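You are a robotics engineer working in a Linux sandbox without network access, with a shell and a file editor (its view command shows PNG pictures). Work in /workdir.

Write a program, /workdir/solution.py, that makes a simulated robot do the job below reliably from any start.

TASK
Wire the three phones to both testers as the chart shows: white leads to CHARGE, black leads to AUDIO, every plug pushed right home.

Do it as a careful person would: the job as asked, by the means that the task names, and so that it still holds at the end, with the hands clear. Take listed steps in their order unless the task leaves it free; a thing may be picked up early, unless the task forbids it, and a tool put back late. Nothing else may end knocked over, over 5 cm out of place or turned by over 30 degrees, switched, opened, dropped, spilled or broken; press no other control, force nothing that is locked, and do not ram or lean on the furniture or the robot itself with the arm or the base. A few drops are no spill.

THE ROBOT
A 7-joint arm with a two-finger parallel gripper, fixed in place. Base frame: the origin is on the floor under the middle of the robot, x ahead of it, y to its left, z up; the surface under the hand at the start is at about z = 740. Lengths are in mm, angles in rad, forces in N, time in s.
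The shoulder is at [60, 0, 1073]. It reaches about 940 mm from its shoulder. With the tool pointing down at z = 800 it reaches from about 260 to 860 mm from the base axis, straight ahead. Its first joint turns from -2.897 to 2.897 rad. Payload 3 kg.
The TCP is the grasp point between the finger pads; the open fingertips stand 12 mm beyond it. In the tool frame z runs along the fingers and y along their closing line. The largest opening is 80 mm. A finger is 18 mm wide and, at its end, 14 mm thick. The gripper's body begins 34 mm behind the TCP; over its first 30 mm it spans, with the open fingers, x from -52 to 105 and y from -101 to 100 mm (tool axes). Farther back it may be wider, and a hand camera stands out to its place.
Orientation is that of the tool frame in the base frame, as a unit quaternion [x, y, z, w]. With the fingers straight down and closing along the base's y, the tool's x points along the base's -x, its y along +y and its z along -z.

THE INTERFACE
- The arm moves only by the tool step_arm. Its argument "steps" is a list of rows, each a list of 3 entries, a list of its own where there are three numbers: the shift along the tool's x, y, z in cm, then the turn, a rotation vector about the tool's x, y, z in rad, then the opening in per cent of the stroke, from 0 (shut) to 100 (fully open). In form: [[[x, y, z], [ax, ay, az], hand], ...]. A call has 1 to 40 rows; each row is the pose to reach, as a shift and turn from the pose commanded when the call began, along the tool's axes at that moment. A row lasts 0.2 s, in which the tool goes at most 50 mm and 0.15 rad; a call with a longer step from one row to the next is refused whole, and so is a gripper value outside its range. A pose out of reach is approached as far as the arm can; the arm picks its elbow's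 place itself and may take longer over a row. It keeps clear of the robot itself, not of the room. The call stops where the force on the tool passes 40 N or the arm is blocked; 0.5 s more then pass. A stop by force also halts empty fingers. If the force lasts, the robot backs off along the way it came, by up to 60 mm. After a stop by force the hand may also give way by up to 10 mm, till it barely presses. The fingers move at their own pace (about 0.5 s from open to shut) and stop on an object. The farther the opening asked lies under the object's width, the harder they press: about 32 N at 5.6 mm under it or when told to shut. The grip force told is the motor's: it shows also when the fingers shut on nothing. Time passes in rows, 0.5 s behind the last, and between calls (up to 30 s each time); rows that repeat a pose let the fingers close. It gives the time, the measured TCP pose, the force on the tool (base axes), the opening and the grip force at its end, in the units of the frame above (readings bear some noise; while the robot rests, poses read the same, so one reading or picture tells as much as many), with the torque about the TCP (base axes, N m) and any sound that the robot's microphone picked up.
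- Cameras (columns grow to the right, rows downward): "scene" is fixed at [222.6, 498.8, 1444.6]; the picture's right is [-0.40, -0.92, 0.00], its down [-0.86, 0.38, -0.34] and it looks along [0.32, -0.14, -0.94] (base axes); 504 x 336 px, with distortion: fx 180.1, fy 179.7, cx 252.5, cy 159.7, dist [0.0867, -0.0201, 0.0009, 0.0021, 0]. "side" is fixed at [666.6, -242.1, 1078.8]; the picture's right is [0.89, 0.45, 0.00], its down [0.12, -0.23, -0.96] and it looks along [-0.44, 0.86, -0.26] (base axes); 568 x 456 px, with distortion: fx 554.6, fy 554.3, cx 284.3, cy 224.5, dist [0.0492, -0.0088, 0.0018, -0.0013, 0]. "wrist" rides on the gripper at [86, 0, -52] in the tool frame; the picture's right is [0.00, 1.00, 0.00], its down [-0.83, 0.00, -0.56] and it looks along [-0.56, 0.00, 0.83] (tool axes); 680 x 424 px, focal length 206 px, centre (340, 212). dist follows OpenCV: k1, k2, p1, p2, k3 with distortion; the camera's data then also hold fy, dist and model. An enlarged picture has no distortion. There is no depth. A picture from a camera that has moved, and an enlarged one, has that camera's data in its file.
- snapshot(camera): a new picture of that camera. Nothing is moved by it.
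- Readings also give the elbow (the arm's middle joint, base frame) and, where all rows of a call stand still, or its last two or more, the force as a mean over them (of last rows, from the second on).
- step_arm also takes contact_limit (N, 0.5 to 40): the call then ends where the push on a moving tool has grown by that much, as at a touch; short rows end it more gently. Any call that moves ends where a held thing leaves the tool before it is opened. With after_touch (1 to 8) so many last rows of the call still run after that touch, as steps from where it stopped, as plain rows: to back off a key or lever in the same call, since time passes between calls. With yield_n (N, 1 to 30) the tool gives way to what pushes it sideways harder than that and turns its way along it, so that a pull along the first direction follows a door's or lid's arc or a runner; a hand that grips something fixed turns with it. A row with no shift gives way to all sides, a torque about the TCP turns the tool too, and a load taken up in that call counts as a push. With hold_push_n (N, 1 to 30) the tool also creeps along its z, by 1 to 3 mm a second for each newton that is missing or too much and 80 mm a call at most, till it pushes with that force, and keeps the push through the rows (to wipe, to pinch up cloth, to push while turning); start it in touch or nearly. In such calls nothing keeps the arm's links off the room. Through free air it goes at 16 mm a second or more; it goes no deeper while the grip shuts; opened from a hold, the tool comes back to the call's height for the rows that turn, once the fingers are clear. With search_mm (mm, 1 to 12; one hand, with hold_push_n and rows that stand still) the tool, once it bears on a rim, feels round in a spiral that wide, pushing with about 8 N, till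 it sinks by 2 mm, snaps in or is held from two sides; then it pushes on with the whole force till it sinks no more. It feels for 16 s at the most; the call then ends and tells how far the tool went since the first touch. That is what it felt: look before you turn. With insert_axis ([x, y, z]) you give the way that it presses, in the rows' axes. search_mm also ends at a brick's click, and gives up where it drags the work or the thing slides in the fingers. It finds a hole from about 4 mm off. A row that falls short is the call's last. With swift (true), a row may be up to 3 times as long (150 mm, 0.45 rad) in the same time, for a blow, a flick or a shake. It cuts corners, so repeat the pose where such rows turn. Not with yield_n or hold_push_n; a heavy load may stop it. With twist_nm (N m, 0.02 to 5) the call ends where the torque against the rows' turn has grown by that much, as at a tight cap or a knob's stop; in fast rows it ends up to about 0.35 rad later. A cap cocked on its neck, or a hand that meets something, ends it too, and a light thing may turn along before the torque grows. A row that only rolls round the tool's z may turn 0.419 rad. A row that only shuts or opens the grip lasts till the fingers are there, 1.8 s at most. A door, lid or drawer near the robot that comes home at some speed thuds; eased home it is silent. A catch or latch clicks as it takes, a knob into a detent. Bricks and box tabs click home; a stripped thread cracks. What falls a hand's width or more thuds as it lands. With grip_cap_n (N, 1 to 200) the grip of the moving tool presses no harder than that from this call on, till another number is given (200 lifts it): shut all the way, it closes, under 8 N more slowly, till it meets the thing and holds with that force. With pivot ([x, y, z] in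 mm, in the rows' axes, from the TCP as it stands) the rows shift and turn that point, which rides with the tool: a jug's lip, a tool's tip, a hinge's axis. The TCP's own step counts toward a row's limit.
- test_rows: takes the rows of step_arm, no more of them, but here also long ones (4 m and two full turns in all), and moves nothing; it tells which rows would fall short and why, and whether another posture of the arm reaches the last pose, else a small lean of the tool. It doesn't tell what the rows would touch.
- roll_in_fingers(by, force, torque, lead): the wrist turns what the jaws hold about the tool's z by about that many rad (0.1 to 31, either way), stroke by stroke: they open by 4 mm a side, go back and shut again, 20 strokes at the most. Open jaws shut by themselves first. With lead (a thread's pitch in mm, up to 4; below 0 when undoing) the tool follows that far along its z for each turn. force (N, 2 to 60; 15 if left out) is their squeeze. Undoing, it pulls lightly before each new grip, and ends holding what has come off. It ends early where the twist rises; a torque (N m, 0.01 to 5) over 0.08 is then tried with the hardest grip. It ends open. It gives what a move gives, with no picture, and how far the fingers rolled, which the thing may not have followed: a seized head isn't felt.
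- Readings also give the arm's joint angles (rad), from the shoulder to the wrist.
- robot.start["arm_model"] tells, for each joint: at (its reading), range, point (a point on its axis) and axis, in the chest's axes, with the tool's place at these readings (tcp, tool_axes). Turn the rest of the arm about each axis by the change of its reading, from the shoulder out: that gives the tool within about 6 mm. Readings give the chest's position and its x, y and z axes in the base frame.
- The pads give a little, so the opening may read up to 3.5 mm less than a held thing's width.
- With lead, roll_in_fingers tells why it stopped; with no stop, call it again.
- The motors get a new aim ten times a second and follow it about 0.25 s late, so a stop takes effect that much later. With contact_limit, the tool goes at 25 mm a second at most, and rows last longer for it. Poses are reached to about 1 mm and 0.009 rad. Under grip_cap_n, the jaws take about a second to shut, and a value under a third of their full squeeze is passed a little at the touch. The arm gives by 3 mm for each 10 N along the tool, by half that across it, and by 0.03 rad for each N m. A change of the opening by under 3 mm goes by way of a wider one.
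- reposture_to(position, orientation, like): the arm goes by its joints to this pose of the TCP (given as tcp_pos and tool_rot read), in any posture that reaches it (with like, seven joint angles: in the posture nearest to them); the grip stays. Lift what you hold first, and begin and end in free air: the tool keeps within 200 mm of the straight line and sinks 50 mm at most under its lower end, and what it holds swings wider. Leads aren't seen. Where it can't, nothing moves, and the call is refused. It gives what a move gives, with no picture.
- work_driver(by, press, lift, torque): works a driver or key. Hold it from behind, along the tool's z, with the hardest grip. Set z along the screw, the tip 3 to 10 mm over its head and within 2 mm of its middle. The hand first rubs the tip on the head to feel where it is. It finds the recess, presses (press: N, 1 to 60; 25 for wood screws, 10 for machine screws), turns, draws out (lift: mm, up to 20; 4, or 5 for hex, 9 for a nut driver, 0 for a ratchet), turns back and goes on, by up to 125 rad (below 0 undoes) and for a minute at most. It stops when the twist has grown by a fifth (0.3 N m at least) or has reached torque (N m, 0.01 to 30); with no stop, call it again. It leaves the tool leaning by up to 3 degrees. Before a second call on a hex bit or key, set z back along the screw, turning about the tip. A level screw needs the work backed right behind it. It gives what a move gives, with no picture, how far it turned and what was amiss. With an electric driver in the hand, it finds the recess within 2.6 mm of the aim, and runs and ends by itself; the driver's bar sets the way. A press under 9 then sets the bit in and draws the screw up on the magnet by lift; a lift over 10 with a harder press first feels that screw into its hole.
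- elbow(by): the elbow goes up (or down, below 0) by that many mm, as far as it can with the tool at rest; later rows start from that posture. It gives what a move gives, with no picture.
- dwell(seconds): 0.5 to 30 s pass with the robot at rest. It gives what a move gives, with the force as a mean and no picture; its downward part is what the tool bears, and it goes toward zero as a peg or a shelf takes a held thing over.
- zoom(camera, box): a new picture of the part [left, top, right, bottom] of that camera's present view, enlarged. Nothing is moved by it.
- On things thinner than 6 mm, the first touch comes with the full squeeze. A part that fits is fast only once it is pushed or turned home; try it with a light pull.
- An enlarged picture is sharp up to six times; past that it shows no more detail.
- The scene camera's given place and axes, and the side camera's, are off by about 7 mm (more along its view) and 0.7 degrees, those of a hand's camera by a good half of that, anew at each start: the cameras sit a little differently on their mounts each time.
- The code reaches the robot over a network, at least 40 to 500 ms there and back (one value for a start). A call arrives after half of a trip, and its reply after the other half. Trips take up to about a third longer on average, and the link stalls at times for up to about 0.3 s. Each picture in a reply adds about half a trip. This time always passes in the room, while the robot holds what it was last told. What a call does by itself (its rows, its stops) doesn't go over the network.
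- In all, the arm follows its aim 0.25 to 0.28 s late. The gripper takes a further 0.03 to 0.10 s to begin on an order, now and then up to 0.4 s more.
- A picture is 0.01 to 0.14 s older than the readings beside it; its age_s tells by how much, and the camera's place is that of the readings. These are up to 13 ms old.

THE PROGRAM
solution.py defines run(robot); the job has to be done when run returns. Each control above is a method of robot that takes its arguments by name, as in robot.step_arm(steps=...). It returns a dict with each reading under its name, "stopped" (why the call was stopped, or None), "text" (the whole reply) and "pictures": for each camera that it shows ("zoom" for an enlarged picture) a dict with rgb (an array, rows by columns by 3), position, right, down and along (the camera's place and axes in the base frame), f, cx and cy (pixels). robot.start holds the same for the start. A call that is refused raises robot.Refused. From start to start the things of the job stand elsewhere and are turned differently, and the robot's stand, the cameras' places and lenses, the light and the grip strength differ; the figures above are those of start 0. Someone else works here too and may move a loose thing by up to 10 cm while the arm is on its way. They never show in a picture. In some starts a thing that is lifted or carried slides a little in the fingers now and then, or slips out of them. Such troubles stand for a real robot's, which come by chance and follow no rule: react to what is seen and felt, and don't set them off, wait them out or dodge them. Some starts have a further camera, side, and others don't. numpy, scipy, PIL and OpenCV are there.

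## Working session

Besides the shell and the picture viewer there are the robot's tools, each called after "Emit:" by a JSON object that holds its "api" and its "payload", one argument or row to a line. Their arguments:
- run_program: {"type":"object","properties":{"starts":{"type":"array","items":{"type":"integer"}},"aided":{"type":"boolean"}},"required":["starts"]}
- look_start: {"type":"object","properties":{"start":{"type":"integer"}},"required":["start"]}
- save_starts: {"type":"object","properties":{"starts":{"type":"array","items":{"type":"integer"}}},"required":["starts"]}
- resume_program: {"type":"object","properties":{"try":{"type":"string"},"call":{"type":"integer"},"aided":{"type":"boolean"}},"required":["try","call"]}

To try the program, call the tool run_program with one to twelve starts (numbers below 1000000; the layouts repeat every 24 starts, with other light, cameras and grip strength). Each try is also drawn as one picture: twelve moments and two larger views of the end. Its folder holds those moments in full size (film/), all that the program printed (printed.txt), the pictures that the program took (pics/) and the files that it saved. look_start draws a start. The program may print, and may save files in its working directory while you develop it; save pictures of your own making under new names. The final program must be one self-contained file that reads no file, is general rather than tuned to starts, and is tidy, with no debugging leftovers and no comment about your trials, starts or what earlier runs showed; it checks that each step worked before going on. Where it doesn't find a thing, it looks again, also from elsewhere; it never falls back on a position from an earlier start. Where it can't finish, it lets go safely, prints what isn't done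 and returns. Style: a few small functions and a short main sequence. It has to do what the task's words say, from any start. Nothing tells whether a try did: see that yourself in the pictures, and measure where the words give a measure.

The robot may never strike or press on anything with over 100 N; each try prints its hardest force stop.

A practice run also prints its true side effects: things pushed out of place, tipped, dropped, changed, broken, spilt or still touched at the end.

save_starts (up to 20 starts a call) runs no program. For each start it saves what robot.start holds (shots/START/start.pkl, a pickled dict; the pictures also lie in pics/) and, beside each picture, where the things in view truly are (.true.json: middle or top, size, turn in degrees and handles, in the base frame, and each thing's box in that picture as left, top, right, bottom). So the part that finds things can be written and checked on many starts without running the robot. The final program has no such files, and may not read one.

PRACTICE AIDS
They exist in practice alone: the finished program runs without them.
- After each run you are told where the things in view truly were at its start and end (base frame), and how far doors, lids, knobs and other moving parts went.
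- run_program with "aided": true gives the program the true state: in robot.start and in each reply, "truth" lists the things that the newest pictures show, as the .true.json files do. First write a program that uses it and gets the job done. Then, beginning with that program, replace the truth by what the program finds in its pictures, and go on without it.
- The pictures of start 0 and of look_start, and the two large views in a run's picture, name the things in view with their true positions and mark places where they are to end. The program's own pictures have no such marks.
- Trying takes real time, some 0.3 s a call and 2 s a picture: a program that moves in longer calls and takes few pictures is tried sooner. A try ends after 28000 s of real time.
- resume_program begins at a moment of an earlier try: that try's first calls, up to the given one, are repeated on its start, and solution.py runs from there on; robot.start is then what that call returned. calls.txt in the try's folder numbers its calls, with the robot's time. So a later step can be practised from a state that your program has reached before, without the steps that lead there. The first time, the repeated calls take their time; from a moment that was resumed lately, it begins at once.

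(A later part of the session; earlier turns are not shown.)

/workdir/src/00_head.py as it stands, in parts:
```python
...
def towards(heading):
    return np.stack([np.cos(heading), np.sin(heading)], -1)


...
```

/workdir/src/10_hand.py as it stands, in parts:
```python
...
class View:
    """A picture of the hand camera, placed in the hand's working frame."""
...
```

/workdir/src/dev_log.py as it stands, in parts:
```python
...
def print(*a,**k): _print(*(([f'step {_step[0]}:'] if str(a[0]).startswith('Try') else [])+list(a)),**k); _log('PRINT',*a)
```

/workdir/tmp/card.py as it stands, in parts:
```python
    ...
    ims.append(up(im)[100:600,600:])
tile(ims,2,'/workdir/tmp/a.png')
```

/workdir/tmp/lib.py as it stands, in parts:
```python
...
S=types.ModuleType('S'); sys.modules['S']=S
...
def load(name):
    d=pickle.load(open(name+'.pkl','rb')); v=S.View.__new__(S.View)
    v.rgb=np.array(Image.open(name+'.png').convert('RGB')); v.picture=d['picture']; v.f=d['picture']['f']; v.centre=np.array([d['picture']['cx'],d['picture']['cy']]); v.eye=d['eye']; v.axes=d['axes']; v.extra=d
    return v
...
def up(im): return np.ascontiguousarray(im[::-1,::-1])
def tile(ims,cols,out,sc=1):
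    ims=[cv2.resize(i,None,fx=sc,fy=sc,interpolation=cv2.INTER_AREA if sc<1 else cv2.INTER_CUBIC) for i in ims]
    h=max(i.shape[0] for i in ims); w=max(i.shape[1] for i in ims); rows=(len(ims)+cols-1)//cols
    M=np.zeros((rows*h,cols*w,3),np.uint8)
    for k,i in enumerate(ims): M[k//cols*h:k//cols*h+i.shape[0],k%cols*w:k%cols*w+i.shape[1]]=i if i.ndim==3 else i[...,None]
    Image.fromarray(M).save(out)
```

View /workdir/runs/015_start20/film.png

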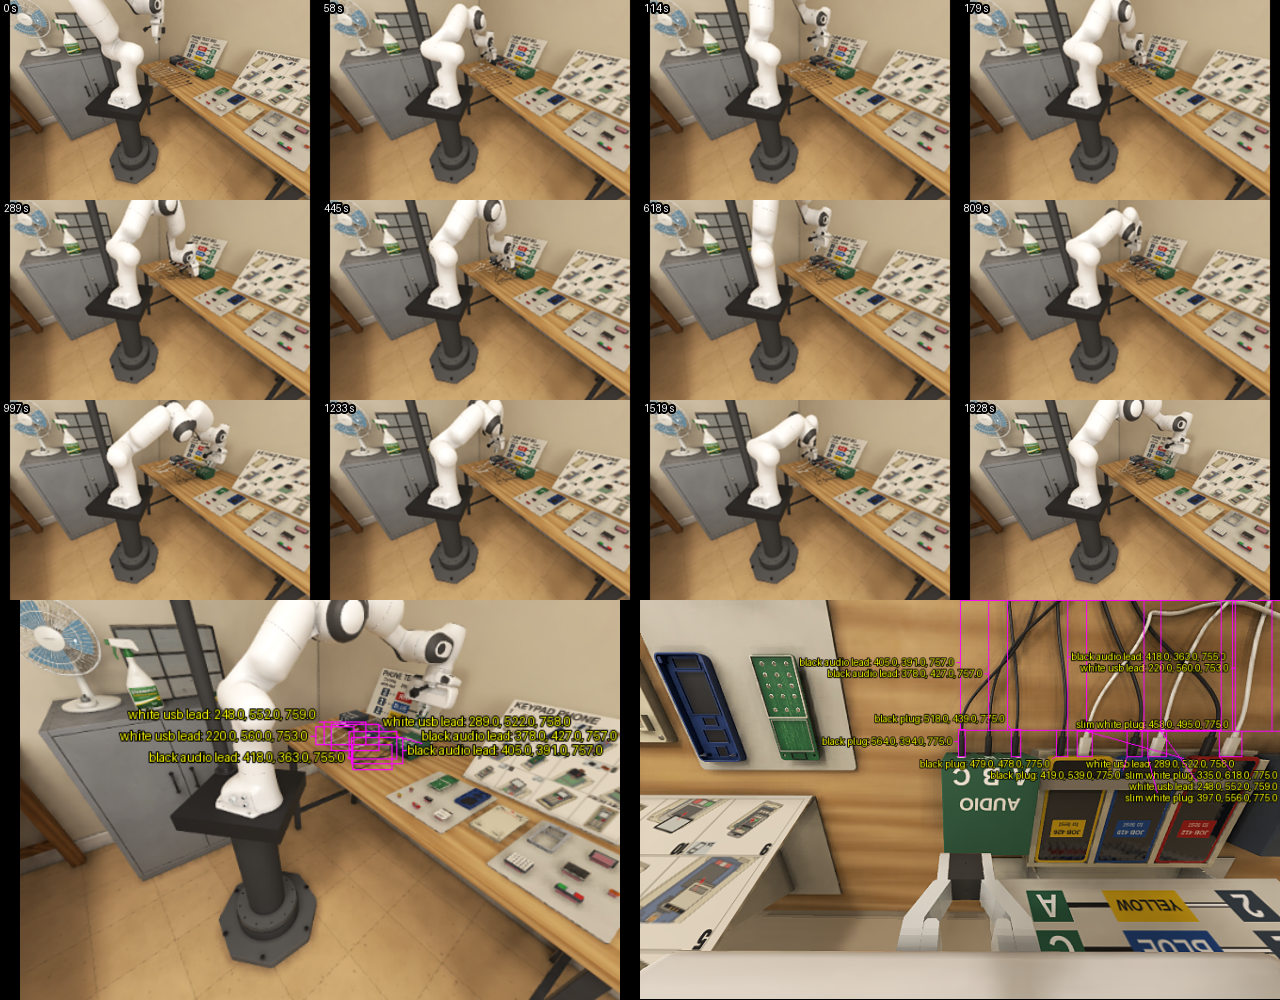

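```bash
cd /workdir && grep -E '^(\*\*|==|!!|PRINT)' runs/015_start20/log.txt | cut -c1-230 | head -120
```

```text
** frame [406.2  561.34 738.56] [-1.64  0.9  -5.37] [ 0.06 -0.42  0.07] [-641.92 -151.89  334.54]
** links [(('wide', 166.0), ('slim', 89.0)), (('wide', 230.0), ('slim', 3.0)), (('wide', 198.0), ('slim', -83.0)), (('jack', -198.0), ('jack', 62.0)), (('jack', -230.0), ('jack', -24.0)), (('jack', -166.0), ('jack', -110.0))]
===== step 1 seated  y 0
** survey 2.5s w(-94,67,-6|99) w(-84,146,-8|96) w(-87,292,29|95) s(-98,25,-6|99) s(-73,104,-4|96) s(-74,249,22|96) j(-57,-86,0|95) j(-58,-128,0|94) j(-68,-16,-4|94) j(-116,-179,-6|91) j(-71,-58,-4|91) j(-122,-221,-6|90) 
** leads 3.1s w(-94,67,-6|99)~s(-98,25,-6|99) w(-84,146,-8|96)~s(-73,104,-4|96) w(-87,292,29|95)~s(-74,249,22|96) j(-57,-86,0|95)~j(-58,-128,0|94) j(-68,-16,-4|94)~j(-71,-58,-4|91) j(-116,-179,-6|91)~j(-122,-221,-6|90)
** move w(-94,67,-6|99) -> [w230]
** exact w(-94,67,-6|100) [-93.6  67.2] clutter 0.0  TRUE wide front [-92.9  67.3] z5.4 h-6 tilt90
** plug_in lean 0
** gripped  TRUE wide front [-92.9  67.3] z5.4 h-6 tilt90
** ready: front at [-12.    0.2  -0.2]  TRUE wide front [-11.4 230.4] z36.4 h-0 tilt90
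** pushed, out -0.54
** seat [w230] 0.0  TRUE wide front [  1.3 230.4] z36.4 h-0 tilt90
===== step 2 seated [w230] y 0
** survey 2.7s w(-83,146,-8|96) w(-87,292,29|95) s(-73,104,-6|97) s(-98,19,-42|92) s(-75,249,24|82) j(-57,-86,0|94) j(-58,-128,0|93) j(-69,-16,-4|93) j(-116,-179,-6|92) j(-72,-58,-4|92) j(-122,-221,-6|91) 
** leads 4.1s w(-83,146,-8|96)~s(-73,104,-6|97) w(-87,292,29|95)~s(-75,249,24|82) s(-98,19,-42|92)~[w230] j(-57,-86,0|94)~j(-58,-128,0|93) j(-69,-16,-4|93)~j(-72,-58,-4|92) j(-116,-179,-6|92)~j(-122,-221,-6|91)
** move s(-98,19,-42|92) -> [s3]
** exact s(-98,20,-42|95) [-98.4  20. ] clutter 0.0  TRUE slim front [-98.1  21. ] z4.4 h-41 tilt90
** plug_in lean 0
** gripped  TRUE slim front [-98.3  20.9] z5.4 h-42 tilt91
** ready: front at [-10.2   0.7   0.2]  TRUE slim front [-9.9  3.4] z37.4 h-0 tilt91
** pushed, out -1.19
** seat [s3] -0.1  TRUE slim front [1.4 3.4] z36.4 h-0 tilt91
===== step 3 seated [w230] [s3] y 0
** survey 2.6s w(-83,146,-8|96) w(-87,292,29|95) s(-73,104,-6|97) s(-75,249,22|96) j(-68,-16,-4|94) j(-57,-128,0|94) j(-72,-58,-4|94) j(-116,-179,-6|93) j(-57,-86,0|93) j(-122,-221,-6|90) 
** leads 2.7s w(-83,146,-8|96)~s(-73,104,-6|97) w(-87,292,29|95)~s(-75,249,22|96) j(-68,-16,-4|94)~j(-72,-58,-4|94) j(-57,-128,0|94)~j(-57,-86,0|93) j(-116,-179,-6|93)~j(-122,-221,-6|90)
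** move w(-83,146,-8|96) -> [w166]
** exact w(-83,145,-10|99) [-83.2 145.3] clutter 0.0009765625  TRUE wide front [-82.3 146.4] z5.4 h-10 tilt90
** plug_in lean 0
** gripped  TRUE wide front [-82.3 146.4] z5.4 h-10 tilt90
** ready: front at [-12.7   0.3   0.5]  TRUE wide front [-12.2 166.1] z37.4 h-0 tilt90
** pushed, out -0.4
** seat [w166] -0.1  TRUE wide front [  1.3 166.8] z36.4 h-0 tilt90
===== step 4 seated [w230] [s3] [w166] y 0
** survey 2.8s w(-87,292,29|95) s(-70,105,9|97) s(-74,249,20|95) j(-57,-128,0|92) j(-123,-222,-8|92) j(-116,-180,-8|91) j(-56,-86,0|91) j(-72,-56,-2|91) j(-69,-16,-4|89) 
** leads 3.1s w(-87,292,29|95)~s(-74,249,20|95) s(-70,105,9|97)~[w166] j(-57,-128,0|92)~j(-56,-86,0|91) j(-123,-222,-8|92)~j(-116,-180,-8|91) j(-72,-56,-2|91)~j(-69,-16,-4|89)
** move s(-70,105,9|97) -> [s89]
** exact s(-70,105,7|98) [-69.8 104.8] clutter 0.0  TRUE slim front [-69.3 105.2] z4.4 h7 tilt90
** plug_in lean 0
** gripped  TRUE slim front [-70.  105.9] z5.4 h7 tilt90
** ready: front at [-9.9 -0.6 -0.7]  TRUE slim front [-9.9 88.3] z36.4 h-0 tilt90
** pushed, out -1.02
** seat [s89] -0.2  TRUE slim front [ 1.5 89.7] z36.4 h-0 tilt90
===== step 5 seated [w230] [s89] [s3] [w166] y 0
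** survey 3.0s w(-88,292,29|94) s(-75,250,26|97) j(-116,-179,-6|93) j(-56,-86,0|93) j(-58,-128,0|93) j(-69,-16,-4|93) j(-72,-56,-2|92) j(-123,-221,-6|91) 
** leads 2.3s w(-88,292,29|94)~s(-75,250,26|97) j(-116,-179,-6|93)~j(-123,-221,-6|91) j(-56,-86,0|93)~j(-58,-128,0|93) j(-69,-16,-4|93)~j(-72,-56,-2|92)
** move j(-116,-179,-6|93) -> [j62]
** exact j(-115,-180,-8|83) [-115.1 -180.3] clutter 0.0  TRUE black front [ -55.4 -128.2] z5.4 h-1 tilt90
** plug_in lean 0
** gripped  TRUE black front [ -55.4 -128.2] z5.4 h-1 tilt90
** ready: front at [-16.8   0.1   0.2]  TRUE slim front [ 1.5 89.7] z36.4 h-0 tilt90
** pushed, out -0.74
** seat [j62] -0.6  TRUE slim front [ 0.8 90.2] z36.4 h-1 tilt90
===== step 6 seated [s3] [s89] [w166] [j62] [w230] y 0
** survey 2.8s w(-88,292,29|94) s(-75,250,26|97) j(-69,-16,-4|94) j(-71,-59,-19|91) j(-41,-135,-10|91) j(-20,-101,-17|82) j(-148,-210,-51|80) 
** leads 2.2s w(-88,292,29|94)~s(-75,250,26|97) j(-69,-16,-4|94)~j(-71,-59,-19|91) j(-41,-135,-10|91)~j(-20,-101,-17|82) j(-148,-210,-51|80)~[j62]
** move j(-148,-210,-51|80) -> [j-198]
** exact j(-149,-208,-50|66) [-148.7 -208.5] clutter 0.0  TRUE black front [ -39.2 -134.5] z5.4 h-11 tilt90
** plug_in lean 0
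** gripped  TRUE black front [ -39.2 -134.5] z5.4 h-11 tilt90
** ready: front at [-16.6  -0.    0.3]  TRUE black front [ -31.7 -140.4] z5.4 h-18 tilt90
** pushed, out -0.42
** seat [j-198] 0.1  TRUE black front [ -31.7 -140.4] z5.4 h-18 tilt90
===== step 7 seated [s3] [s89] [w166] [j-198] [j62] [w230] y 0
** survey 2.8s w(-88,292,29|96) s(-75,250,26|97) j(-69,-16,-4|91) j(-71,-59,-19|90) j(-34,-140,-17|90) j(-19,-103,-19|83) 
** leads 1.5s w(-88,292,29|96)~s(-75,250,26|97) j(-69,-16,-4|91)~j(-71,-59,-19|90) j(-34,-140,-17|90)~j(-19,-103,-19|83)
** move j(-34,-140,-17|90) -> [j-166]
** exact j(-33,-140,-18|81) [ -32.8 -139.8] clutter 0.0  TRUE black front [ -31.7 -140.4] z5.4 h-18 tilt90
** plug_in lean 0.2
** gripped  TRUE black front [ -31.7 -140.4] z5.4 h-18 tilt90
** ready: front at [-17.5   0.1   0.2]  TRUE black front [ -16.5 -165.6] z36.4 h-0 tilt90
** pushed, out 0.44
** seat [j-166] -0.1  TRUE black front [   0.5 -165.6] z36.4 h-0 tilt90
===== step 8 seated [s3] [s89] [j-166] [w166] [j-198] [j62] [w230] y 0
** survey 2.8s w(-88,292,29|95) s(-75,250,26|96) j(-71,-59,-19|94) j(-68,-16,-4|91) j(-18,-104,-25|89) 
** leads 1.6s w(-88,292,29|95)~s(-75,250,26|96) j(-71,-59,-19|94)~j(-68,-16,-4|91) j(-18,-104,-25|89)~[j-166]
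** move j(-18,-104,-25|89) -> [j-110]
** exact j(-18,-103,-26|55) [ -17.6 -102.8] clutter 0.0  TRUE black front [ -16.6 -103.3] z5.4 h-26 tilt90
** drag
PRINT step 8: drag j(-18,-103,-26|55)
** gripped  TRUE black front [-71.3 -58.4] z5.4 h-18 tilt90
===== step 9 seated [s3] [s89] [j-166] [w166] [j-198] [j62] [w230] y 0
** survey 2.6s w(-88,292,29|96) s(-75,250,26|98) j(-60,-115,-2|93) j(-69,-16,-4|93) j(-73,-58,-17|89) 
** leads 1.7s w(-88,292,29|96)~s(-75,250,26|98) j(-60,-115,-2|93)~[j-166] j(-69,-16,-4|93)~j(-73,-58,-17|89)
** move j(-60,-115,-2|93) -> [j-110]
** exact j(-59,-115,-2|84) [ -59.  -115.3] clutter 0.0  TRUE black front [ -58.2 -115.8] z5.4 h-3 tilt90
** plug_in lean 0
** gripped  TRUE black front [ -57.5 -114.9] z6.4 h-2 tilt92
** ready: front at [-17.   -0.1   0.3]  TRUE black front [ -15.8 -109.7] z37.4 h-0 tilt92
** pushed, out -0.27
** seat [j-110] -0.3  TRUE black front [   1.2 -109.7] z36.4 h-0 tilt91
===== step 10 seated [j-110] [s3] [s89] [j-166] [w166] [j-198] [j62] [w230] y 0
** survey 2.5s w(-88,292,29|95) s(-75,250,26|97) j(-68,-16,-4|92) j(-73,-58,-17|89) 
** leads 0.7s w(-88,292,29|95)~s(-75,250,26|97) j(-68,-16,-4|92)~j(-73,-58,-17|89)
** move j(-73,-58,-17|89) -> [j-230]
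** exact j(-73,-58,-18|72) [-72.8 -58.2] clutter 0.0146484375  TRUE black front [-71.3 -58.4] z5.4 h-18 tilt90
** plug_in lean 0
** gripped  TRUE black front [-72.  -57.7] z5.4 h-18 tilt90
** ready: front at [-17.3  -0.5  -0.7]  TRUE black front [ -16.5 -230.6] z35.4 h-0 tilt90
** pushed, out 0.11
** seat [j-230] -0.2  TRUE black front [   1.2 -229.9] z36.4 h-0 tilt90
===== step 11 seated [j-110] [s3] [j-230] [s89] [j-166] [w166] [j-198] [j62] [w230] y 0
** survey 2.7s w(-88,292,29|96) s(-75,250,26|97) j(-65,-12,9|94) 
** leads 0.7s w(-88,292,29|96)~s(-75,250,26|97) j(-65,-12,9|94)~[j-230]
** move j(-65,-12,9|94) -> [j-24]
** exact j(-64,-11,10|83) [-64.4 -11.4] clutter 0.0  TRUE black front [-63.2 -11.6] z5.4 h9 tilt90
** plug_in lean 0
** gripped  TRUE black front [-63.2 -11.4] z5.4 h10 tilt90
** ready: front at [-17.2   0.1   0.3]  TRUE black front [-15.  -24.1] z36.4 h-0 tilt90
** pushed, out 0.49
** seat [j-24] -0.4  TRUE black front [  0.5 -22.7] z36.4 h-0 tilt90
===== step 12 seated [j-110] [j-24] [s3] [j-230] [s89] [j-166] [w166] [j-198] [j62] [w230] y 0
** survey 2.6s w(-87,292,29|96) s(-74,250,26|98) 
** leads 0.4s w(-87,292,29|96)~s(-74,250,26|98)
** move w(-87,292,29|96) -> [w198]
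** exact w(-87,291,25|100) [-87.4 291.4] clutter 0.0  TRUE wide front [-86.8 291.4] z5.4 h26 tilt90
** plug_in lean 0
** gripped  TRUE wide front [-86.8 291.4] z5.4 h26 tilt90
** ready: front at [-11.5   1.1  -0.6]  TRUE wide front [-10.7 198.6] z36.4 h-0 tilt90
** pushed, out -0.13
** seat [w198] 0.0  TRUE wide front [  0.6 198.6] z36.4 h-0 tilt90
```

```bash
cd /workdir && awk '/===== step 13 /,/===== step 16 /' runs/015_start20/log.txt | cut -c1-200; grep -n "TEXT" runs/015_start20/log.txt | cut -c1-330 | head -8
```

```text
===== step 13 seated [j-110] [j-24] [s3] [j-230] [s89] [j-166] [w166] [j-198] [j62] [w230] [w198] y 0
337 t503 step_a n9  pos [-129.6    1.8  231.3] h0 F [-0.4 -0.4  0.2] gap 0.2 J [ 0.7  0.2  0.4  2.  -0.   1.2  0.3]  
** survey 3.2s s(-66,258,61|77) 
** leads 0.4s s(-66,258,61|77)~[w198]
** move s(-66,258,61|77) -> [s-83]
343 t510 step_a n9  pos [-22.2 211.3 131. ] h0 F [ 0.5  0.8 -0.3] gap 0.2 J [ 1.   1.   0.4  1.2 -0.2  1.3  0.6]  
** exact s(-66,259,60|100) [-65.8 258.6] clutter 60.90332  TRUE slim front [-64.6 259. ] z4.4 h59 tilt90
** drag
PRINT step 13: drag s(-66,259,60|100)
345 t515 step_a n12  pos [-101.   200.9   24.1] h54 F [1.  0.  0.7] gap 10.0 J [ 0.9  0.8  0.4  1.8 -0.5  0.7 -0. ]  
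346 t516 step_a n3  pos [-102.7  200.5   23.2] h54 F [0.3 0.2 0.4] gap 10.0 J [ 0.9  0.8  0.4  1.8 -0.5  0.7 -0. ]  
347 t518 step_a n4 {'contact_limit': 3} pos [-102.1  200.3   19.6] h54 F [0.7 0.1 2.3] gap 10.1 J [ 0.9  0.8  0.4  1.8 -0.5  0.7 -0. ] stopped in row 4: the force on the tool changed by as much as was
   TEXT clock: 517.7 | tcp_pos: [192.4, 630.7, 758.2] | tool_rot: [0.763, -0.646, 0.0, 0.001] | force: [0.4, 0.6, 2.3] | moment: [-0.01, 0.0, -0.02] | finger_gap: 10.1 | gripper_force: 0.0 | joint ang
!! pinch: the fingers came down on something
!! drag: the fingers came down on something
PRINT Trying again: the fingers came down on something
348 t519 step_a n3  pos [-102.5  200.1   19.5] h54 F [0.3 0.2 0.9] gap 17.1 J [ 0.9  0.8  0.4  1.8 -0.5  0.7 -0. ]  
349 t521 step_a n3  pos [-103.4  198.9   99.2] h54 F [ 0.6  0.7 -0.3] gap 17.1 J [ 0.9  0.7  0.5  1.8 -0.5  0.8 -0.1]  
===== step 14 seated [j-110] [j-24] [s3] [j-230] [s89] [j-166] [w166] [j-198] [j62] [w230] [w198] y 0
350 t523 step_a n10  pos [-132.3   -0.1  231.5] h0 F [-0.1 -0.7  0.4] gap 0.0 J [ 0.6  0.2  0.5  2.  -0.   1.2  0.3]  
** survey 3.4s s(-65,258,61|77) 
** leads 0.3s s(-65,258,61|77)~[w198]
** move s(-65,258,61|77) -> [s-83]
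356 t531 step_a n9  pos [-21.8 208.9 130.9] h-0 F [0.1 0.3 0.2] gap 0.0 J [ 1.   1.   0.4  1.2 -0.2  1.3  0.6]  
** exact s(-64,259,62|100) [-64.5 259. ] clutter 58.1416  TRUE slim front [-63.5 259.2] z4.4 h61 tilt90
** drag
PRINT step 14: drag s(-64,259,62|100)
358 t536 step_a n12  pos [-103.1  196.7   22.1] h52 F [0.6 0.3 0.5] gap 9.9 J [ 0.9  0.8  0.5  1.8 -0.6  0.7  0. ]  
359 t537 step_a n3  pos [-101.8  195.    24. ] h53 F [ 0.1 -0.3  0.1] gap 9.8 J [ 0.9  0.8  0.5  1.8 -0.6  0.7  0. ]  
360 t538 step_a n4 {'contact_limit': 3} pos [-101.   194.    20.1] h53 F [-0.1  0.   1.1] gap 9.8 J [ 0.9  0.8  0.5  1.8 -0.6  0.7 -0. ] stopped in row 3: the force on the tool changed by as much as w
   TEXT clock: 538.4 | tcp_pos: [197.6, 627.0, 758.7] | tool_rot: [0.753, -0.658, -0.002, 0.001] | force: [-0.1, -0.1, 1.1] | moment: [0.0, -0.05, -0.02] | finger_gap: 9.8 | gripper_force: 0.0 | joint
!! pinch: the fingers came down on something
!! drag: the fingers came down on something
PRINT Trying again: the fingers came down on something
361 t544 step_a n3  pos [-101.4  193.3   20.3] h53 F [ 0.  -0.1  0.6] gap 17.1 J [ 0.9  0.8  0.5  1.8 -0.6  0.7 -0. ]  
362 t546 step_a n2  pos [-100.6  192.2   98.3] h53 F [-0.4  0.   0.3] gap 17.1 J [ 0.8  0.7  0.5  1.8 -0.5  0.8 -0. ]  
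===== step 15 seated [j-110] [j-24] [s3] [j-230] [s89] [j-166] [w166] [j-198] [j62] [w230] [w198] y 0
363 t548 step_a n10  pos [-129.1   -1.3  231.9] h0 F [-0.2 -0.2 -0.1] gap 0.2 J [ 0.6  0.2  0.5  2.  -0.   1.2  0.3]  
** survey 2.8s s(-64,259,61|74) 
** leads 0.3s s(-64,259,61|74)~[w198]
** move s(-64,259,61|74) -> [s-83]
369 t556 step_a n9  pos [-19.4 210.3 132.8] h0 F [0.4 0.6 0.4] gap 0.2 J [ 1.   1.   0.4  1.1 -0.2  1.3  0.6]  
** exact s(-64,259,61|100) [-63.9 259. ] clutter 48.186523  TRUE slim front [-62.8 258.4] z4.4 h61 tilt90
** drag
PRINT step 15: drag s(-64,259,61|100)
371 t560 step_a n12  pos [-101.3  195.1   24.8] h53 F [ 0.   0.2 -0.1] gap 9.8 J [ 0.9  0.8  0.5  1.8 -0.6  0.7  0. ]  
372 t562 step_a n3  pos [-101.3  195.    24. ] h53 F [0.3 0.  0.5] gap 9.8 J [ 0.9  0.8  0.5  1.8 -0.6  0.7  0. ]  
373 t563 step_a n4 {'contact_limit': 3} pos [-100.4  195.2   20.2] h53 F [-0.8  0.9  1.6] gap 9.8 J [ 0.9  0.8  0.5  1.8 -0.6  0.7  0. ] stopped in row 3: the force on the tool changed by as much as w
   TEXT clock: 562.9 | tcp_pos: [197.1, 628.3, 758.8] | tool_rot: [0.754, -0.657, -0.001, 0.001] | force: [-1.2, 0.1, 1.6] | moment: [0.01, 0.03, 0.0] | finger_gap: 9.8 | gripper_force: 0.1 | joint an
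!! pinch: the fingers came down on something
!! drag: the fingers came down on something
PRINT Trying again: the fingers came down on something
374 t569 step_a n3  pos [-100.9  194.4   20.3] h53 F [-0.   0.1  0.5] gap 16.9 J [ 0.9  0.8  0.5  1.8 -0.6  0.7  0. ]  
375 t570 step_a n2  pos [-102.8  195.1   99.6] h53 F [-0.8 -0.4 -0.9] gap 16.9 J [ 0.8  0.7  0.6  1.8 -0.5  0.8 -0. ]  
===== step 16 seated [j-110] [j-24] [s3] [j-230] [s89] [j-166] [w166] [j-198] [j62] [w230] [w198] y 0
23:   TEXT clock: 50.2 | tcp_pos: [281.1, 533.8, 752.2] | tool_rot: [-0.332, 0.943, 0.0, -0.001] | force: [-0.2, 0.6, 1.4] | moment: [-0.03, -0.03, 0.01] | finger_gap: 23.2 | gripper_force: 0.2 | joint angles: [1.183, 0.648, -0.003, 2.07, 0.009, 0.426, 0.496] | elbow: [154.7, 234.8, 1271.4] | joints allow a turn about the tool's
30:   TEXT clock: 59.7 | tcp_pos: [229.0, 710.1, 782.7] | tool_rot: [-0.383, 0.924, 0.001, 0.001] | force: [1.9, 1.5, -0.7] | moment: [-0.03, -0.01, 0.01] | finger_gap: 15.0 | gripper_force: 38.7 | joint angles: [1.304, 0.944, 0.042, 1.379, -0.047, 0.815, 0.576] | elbow: [135.6, 291.8, 1187.6] | joints allow a turn about the too
32:   TEXT clock: 62.2 | tcp_pos: [233.2, 714.5, 783.1] | tool_rot: [-0.383, 0.924, -0.002, -0.002] | force: [-9.1, -14.8, 4.2] | moment: [-0.05, 0.0, -0.12] | finger_gap: 15.0 | gripper_force: 38.8 | joint angles: [1.3, 0.969, 0.044, 1.33, -0.045, 0.85, 0.571] | elbow: [136.1, 296.4, 1182.3] | joints allow a turn about the tool
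49:   TEXT clock: 86.1 | tcp_pos: [307.9, 505.5, 752.3] | tool_rot: [-0.03, 1.0, -0.001, -0.001] | force: [-1.1, -0.4, 0.1] | moment: [0.01, -0.02, 0.02] | finger_gap: 19.0 | gripper_force: 0.0 | joint angles: [1.208, 0.625, -0.082, 2.122, 0.124, 0.403, 0.967] | elbow: [156.6, 235.3, 1281.8] | joints allow a turn about the tool'
60:   TEXT clock: 100.2 | tcp_pos: [390.1, 550.8, 783.3] | tool_rot: [-0.384, 0.924, -0.001, 0.003] | force: [-0.2, -1.0, -1.6] | moment: [-0.04, 0.04, 0.0] | finger_gap: 11.0 | gripper_force: 38.8 | joint angles: [0.997, 0.707, 0.037, 1.834, -0.051, 0.597, 0.278] | elbow: [204.9, 222.8, 1258.7] | joints allow a turn about the t
62:   TEXT clock: 102.8 | tcp_pos: [394.3, 554.4, 783.5] | tool_rot: [-0.384, 0.923, -0.003, -0.001] | force: [-0.4, -0.4, 0.4] | moment: [0.0, 0.03, 0.0] | finger_gap: 11.0 | gripper_force: 38.7 | joint angles: [0.993, 0.721, 0.037, 1.801, -0.051, 0.627, 0.274] | elbow: [206.6, 231.6, 1253.1] | joints allow a turn about the too
80:   TEXT clock: 125.7 | tcp_pos: [232.9, 598.2, 752.5] | tool_rot: [-0.298, 0.955, -0.002, 0.003] | force: [0.4, -0.1, 0.9] | moment: [0.01, 0.01, 0.0] | finger_gap: 22.9 | gripper_force: 0.0 | joint angles: [1.237, 0.735, 0.051, 1.888, -0.08, 0.52, 0.74] | elbow: [143.4, 258.7, 1253.4] | joints allow a turn about the tool's z
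91:   TEXT clock: 139.1 | tcp_pos: [274.9, 665.5, 783.5] | tool_rot: [-0.381, 0.925, 0.002, -0.001] | force: [2.3, 1.7, -0.6] | moment: [0.01, 0.0, -0.01] | finger_gap: 15.0 | gripper_force: 39.3 | joint angles: [1.173, 0.853, 0.099, 1.553, -0.105, 0.738, 0.534] | elbow: [163.1, 274.9, 1221.0] | joints allow a turn about the too
```

```bash
cd /workdir && cat >> tmp/lib.py <<'E'
def loadv(name):
    d=pickle.load(open(name,'rb')); v=S.View.__new__(S.View)
    v.rgb=cv2.imdecode(d['rgb'],1); v.picture=d['picture']; v.f=d['picture']['f']; v.centre=np.array([d['picture']['cx'],d['picture']['cy']]); v.eye=d['eye']; v.axes=d['axes']; v.extra=d; v.name=name
    return v
E
cat > tmp/show.py <<'E'
import sys; sys.path.insert(0,'/workdir/tmp')
from lib import *
out,cols,sc=sys.argv[1],int(sys.argv[2]),float(sys.argv[3])
ims=[]
for f in sys.argv[4:]:
    i=up(loadv(f).rgb); cv2.putText(i,'/'.join(f.split('/')[-2:])[:-4],(3,22),0,0.7,(255,0,255),2); ims.append(i)
tile(ims,cols,out,sc)
E
ls runs/015_start20 | grep -E 'v(13|30|31|32|33)_'; python tmp/show.py tmp/a.png 3 0.65 runs/015_start20/v13_*hover* runs/015_start20/v30_*hover* runs/015_start20/v31_*hover* runs/015_start20/v3[23]_*seat*
```

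```text
v13_0338_survey.pkl
v13_0339_survey.pkl
v13_0340_survey.pkl
v13_0341_survey.pkl
v13_0342_survey.pkl
v13_0344_hover.pkl
v30_0564_survey.pkl
v30_0565_survey.pkl
v30_0566_survey.pkl
v30_0567_survey.pkl
v30_0568_survey.pkl
v30_0570_hover.pkl
v30_0574_grip.pkl
v31_0579_survey.pkl
v31_0580_survey.pkl
v31_0581_survey.pkl
v31_0582_survey.pkl
v31_0583_survey.pkl
v31_0585_hover.pkl
v32_0592_survey.pkl
v32_0593_survey.pkl
v32_0594_survey.pkl
v32_0595_survey.pkl
v32_0596_survey.pkl
v32_0598_seat.pkl
v32_0600_seat.pkl
v32_0602_seat.pkl
v32_0604_seat.pkl
v32_0606_seat.pkl
v32_0608_seat.pkl
v32_0610_seat.pkl
v33_0617_survey.pkl
v33_0618_survey.pkl
v33_0619_survey.pkl
v33_0620_survey.pkl
v33_0621_survey.pkl
v33_0623_seat.pkl
v33_0625_seat.pkl
v33_0627_seat.pkl
v33_0629_seat.pkl
v33_0631_seat.pkl
v33_0633_seat.pkl
v33_0635_seat.pkl
v33_0637_seat.pkl
v33_0639_seat.pkl
v33_0641_seat.pkl
```

View /workdir/tmp/a.png

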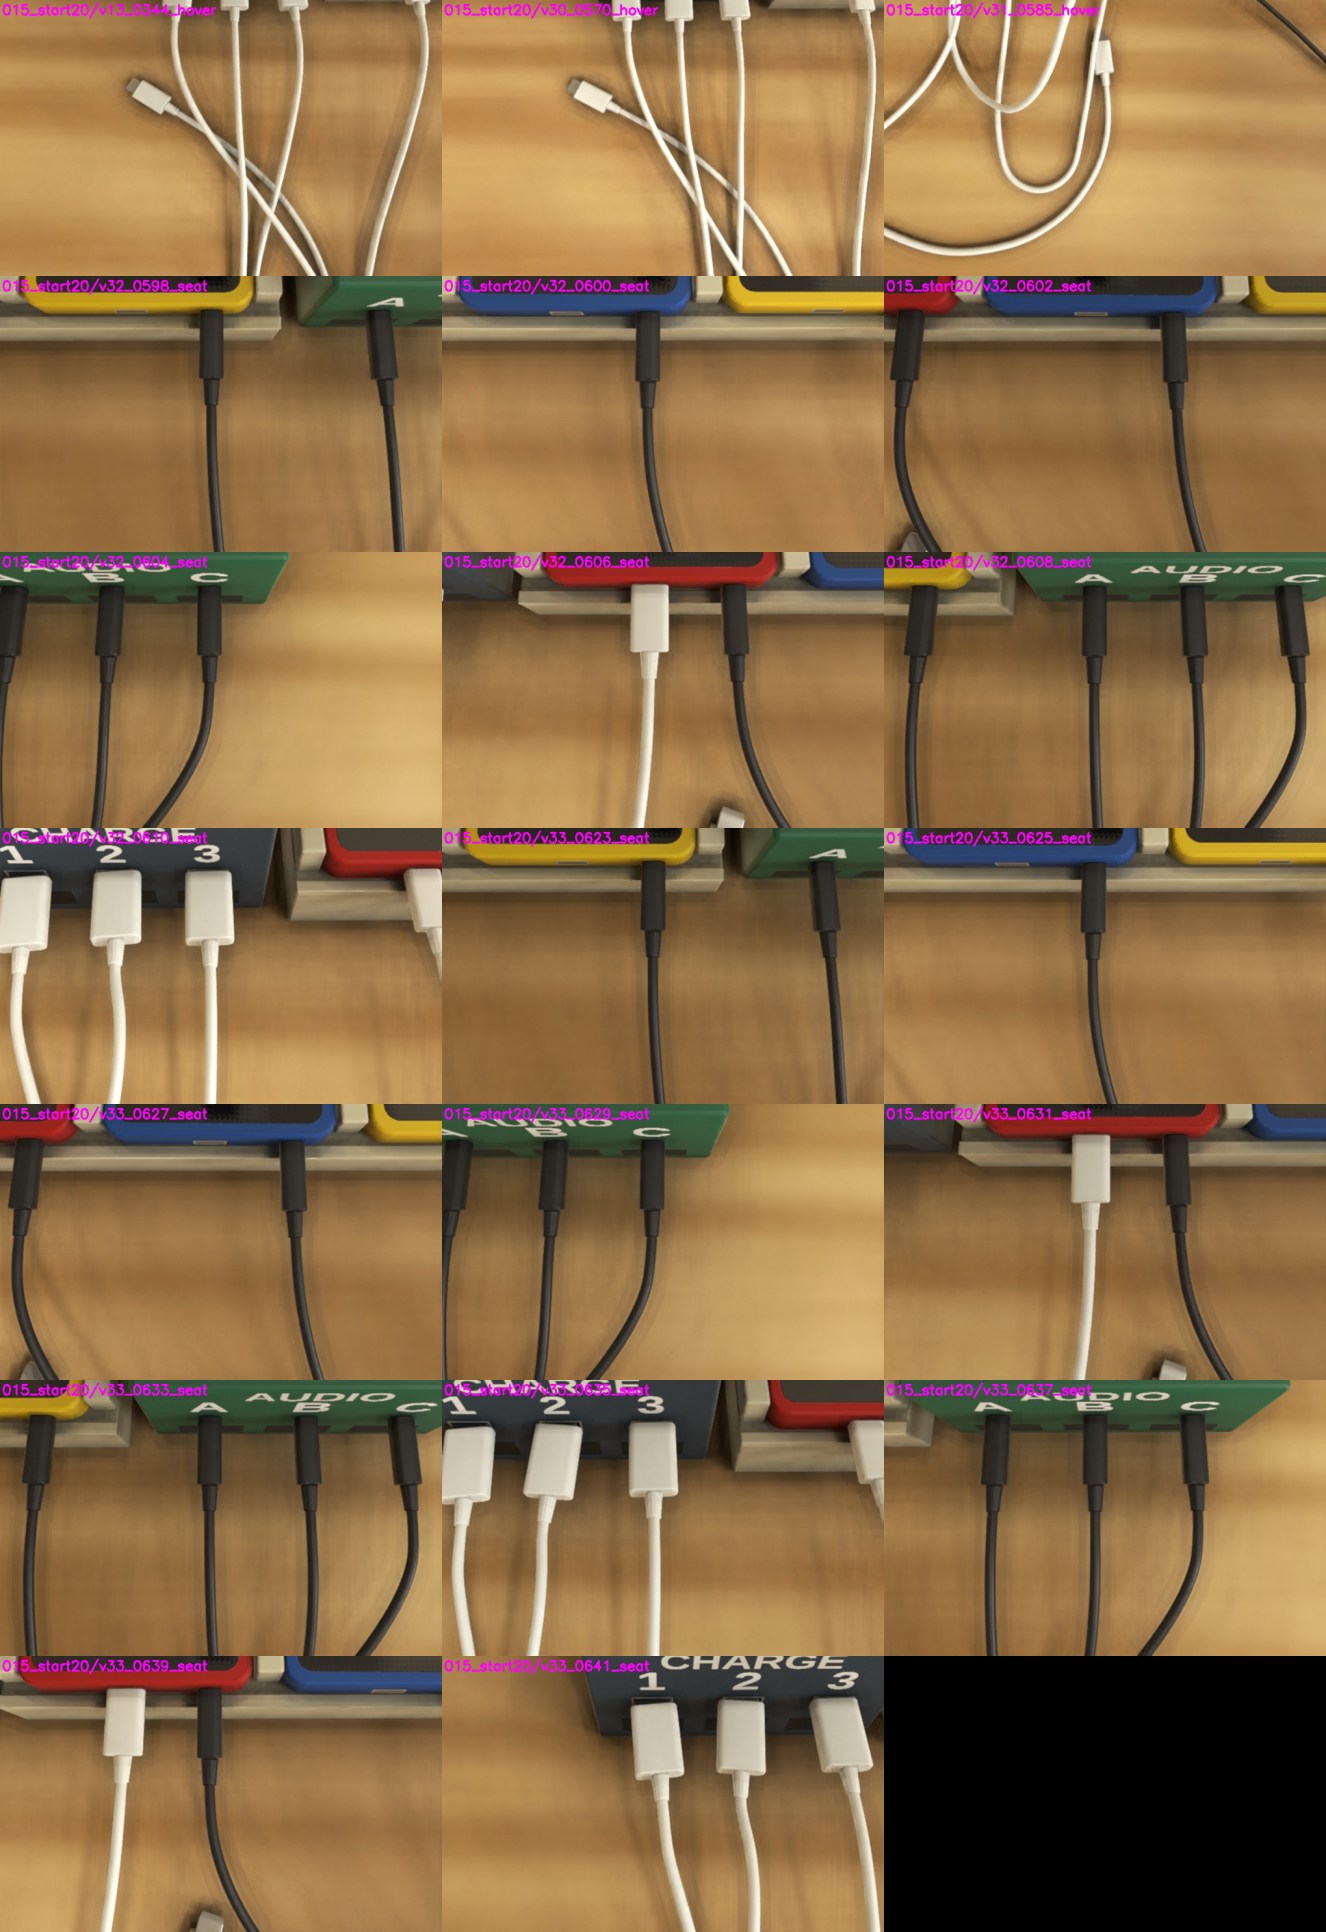

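```bash
cd /workdir && cat > tmp/tr.py <<'E'
import sys; sys.path.insert(0,'/workdir/tmp')
from lib import *
d=sys.argv[1]; lo,hi=int(sys.argv[2]),int(sys.argv[3]); kinds=sys.argv[4].split(',')
last=None
for f in sorted(glob.glob(d+'/v*.pkl')):
    st=int(os.path.basename(f)[1:3])
    if not lo<=st<=hi: continue
    T=pickle.load(open(f,'rb'))['truth']
    s=' '.join(f"{n[0]}({(c[:2]+{'wide':11.5,'slim':11,'black':8}[n]*S.towards(h))[0]:.1f},{(c[:2]+{'wide':11.5,'slim':11,'black':8}[n]*S.towards(h))[1]:.1f},{c[2]:.0f}|{np.degrees(h):.0f},{t})" for n,c,h,t in T if n in kinds)
    if s!=last and s: print(os.path.basename(f)[:-4],s)
    last=s
E
python tmp/tr.py runs/015_start20 11 33 wide | cut -c1-150 | awk 'length>85'; awk '/===== step 30 /,/===== step 33 /' runs/015_start20/log.txt | grep -v TEXT| cut -c1-130 | grep -v "gap 0\.[0-9] .*J"
```

```text
===== step 30 seated [j-110] [j-24] [s3] [j-230] [s89] [j-166] [w166] [j-198] [j62] [w230] [w198] y 0
** survey 3.3s s(-61,259,61|89) 
** leads 0.3s s(-61,259,61|89)~[w198]
** move s(-61,259,61|89) -> [s-83]
** exact s(-60,260,62|99) [-60.3 260.3] clutter 2.1601562  TRUE slim front [-59.6 260.7] z4.4 h63 tilt90
** drag
PRINT step 30: drag s(-60,260,62|99)
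571 t870 step_a n9  pos [-154.8  142.4   23.8] h26 F [ 0.1  0.1 -0.3] gap 9.8 J [ 0.6  0.8  0.7  2.  -0.9  0.6  0.7]  
572 t872 step_a n4 {'contact_limit': 3} pos [-155.7  142.7   13.8] h26 F [-1.   0.1  0.3] gap 9.8 J [ 0.6  0.8  0.7  2.  -0.9  0.6
573 t874 step_a n5  pos [-155.7  142.7   13.8] h26 F [-0.1 -0.  -0. ] gap 1.7 J [ 0.6  0.8  0.7  2.  -0.9  0.6  0.7]  
** gripped  TRUE slim front [-59.6 260.7] z4.4 h63 tilt90
575 t878 step_a n15  pos [-224.6  285.5   13.8] h-36 F [2.5 0.7 1.8] gap 1.7 J [ 1.   0.8  0.6  1.9 -0.7  0.6  1.9]  
576 t879 step_a n3  pos [-225.3  285.5   13.8] h-36 F [ 0.4 -0.3  0.2] gap 8.9 J [ 1.   0.8  0.6  1.9 -0.7  0.6  1.9]  
577 t881 step_a n3  pos [-224.8  285.9  100.2] h-36 F [-0.1 -0.3  0.1] gap 8.9 J [ 0.9  0.6  0.7  2.  -0.6  0.7  1.8]  
===== step 31 seated [j-110] [j-24] [s3] [j-230] [s89] [j-166] [w166] [j-198] [j62] [w230] [w198] y 0
578 t884 step_a n11  pos [-131.5    0.1  231.1] h0 F [ 0.9  0.6 -0.8] gap 2.3 J [ 0.1  0.4  1.   2.  -0.3  1.2  0.5]  
** survey 2.9s s(-144,109,0|56) 
** leads 0.4s s(-144,109,0|56)~[w198]
** move s(-144,109,0|56) -> [s-83]
584 t890 step_a n6  pos [-129.8  109.2  131.3] h-0 F [ 0.2  0.7 -0.6] gap 2.3 J [ 0.4  0.7  0.9  1.9 -0.5  1.   0.8]  
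** exact s(-141,108,9|66) [-141.1  107.9] clutter 24.041992  TRUE slim front [-140.   108.1] z4.4 h7 tilt90
** drag
PRINT step 31: drag s(-141,108,9|66)
586 t896 step_a n15  pos [-228.9  148.7   23.4] h77 F [ 0.4 -0.2 -0.9] gap 10.3 J [ 0.5  0.8  0.9  2.2 -1.1  0.6  0. ]  
587 t897 step_a n3  pos [-227.5  149.    23.6] h77 F [ 0.   0.1 -0. ] gap 10.3 J [ 0.5  0.8  0.8  2.2 -1.1  0.7  0. ]  
588 t898 step_a n4 {'contact_limit': 3} pos [-227.2  149.7   17.2] h77 F [-0.6  0.4  0.8] gap 10.3 J [ 0.5  0.8  0.8  2.2 -1.1  0.
!! pinch: the fingers came down on something
!! drag: the fingers came down on something
PRINT Trying again: the fingers came down on something
589 t900 step_a n3  pos [-227.2  149.7   17.2] h77 F [ 0.2 -0.2  0.8] gap 17.2 J [ 0.5  0.8  0.8  2.2 -1.1  0.6  0. ]  
590 t901 step_a n3  pos [-227.5  150.5   99.4] h77 F [-0.4  0.1 -0.4] gap 17.3 J [ 0.3  0.6  1.   2.3 -0.9  0.7 -0.1]  
===== step 32 seated [j-110] [j-24] [s3] [j-230] [s89] [j-166] [w166] [j-198] [j62] [w230] [w198] y 0
** survey 2.8s s(-77,63,-17|97) extra
** seat [j-110] -0.2  TRUE black front [   1.2 -109.7] z36.4 h-0 tilt91
** seat [j-24] 0.6  TRUE black front [  0.5 -22.7] z36.4 h-0 tilt90
** seat [s3] None  TRUE black front [  0.5 -22.7] z36.4 h-0 tilt90
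** seat [j-230] -0.2  TRUE black front [   1.2 -229.9] z36.4 h-0 tilt90
** seat [s89] 0.2  TRUE slim front [ 0.8 90.4] z36.4 h-0 tilt91
** seat [j-166] 0.1  TRUE black front [   0.5 -165.6] z36.4 h-0 tilt90
** seat [w166] 0.9  TRUE wide front [  0.6 166.3] z36.4 h1 tilt90
PRINT step 32: push again ('wide', 166.0) 0.9
611 t929 step_a n6  pos [-13.5 166.8  55.6] h0 F [ 0.3  0.1 -0.4] gap 20.8 J [ 0.7  1.   0.7  1.5 -0.8  0.9  0.9]  
612 t930 step_a n3  pos [-14.8 166.3  55.6] h0 F [-0.2 -0.1  0.1] gap 20.8 J [ 0.7  1.   0.7  1.5 -0.8  0.9  0.9]  
613 t932 step_a n3 {'contact_limit': 4} pos [-16.2 166.2  50.5] h0 F [-0.5  0.6 -0.1] gap 20.8 J [ 0.7  1.   0.7  1.5 -0.8  0.9  0
!! push_again: the fingers came down on something
PRINT Trying again: the fingers came down on something
614 t933 step_a n3  pos [-16.3 164.5  50.7] h0 F [-1.6 -2.7  0.7] gap 27.4 J [ 0.7  1.   0.7  1.5 -0.8  0.9  0.9]  
615 t935 step_a n2  pos [-16.9 165.7 101.1] h0 F [-0.7 -0.7 -0.1] gap 28.0 J [ 0.7  0.9  0.7  1.5 -0.7  1.   0.8]  
===== step 33 seated [j-110] [j-24] [s3] [j-230] [s89] [j-166] [w166] [j-198] [j62] [w230] [w198] y 0
```

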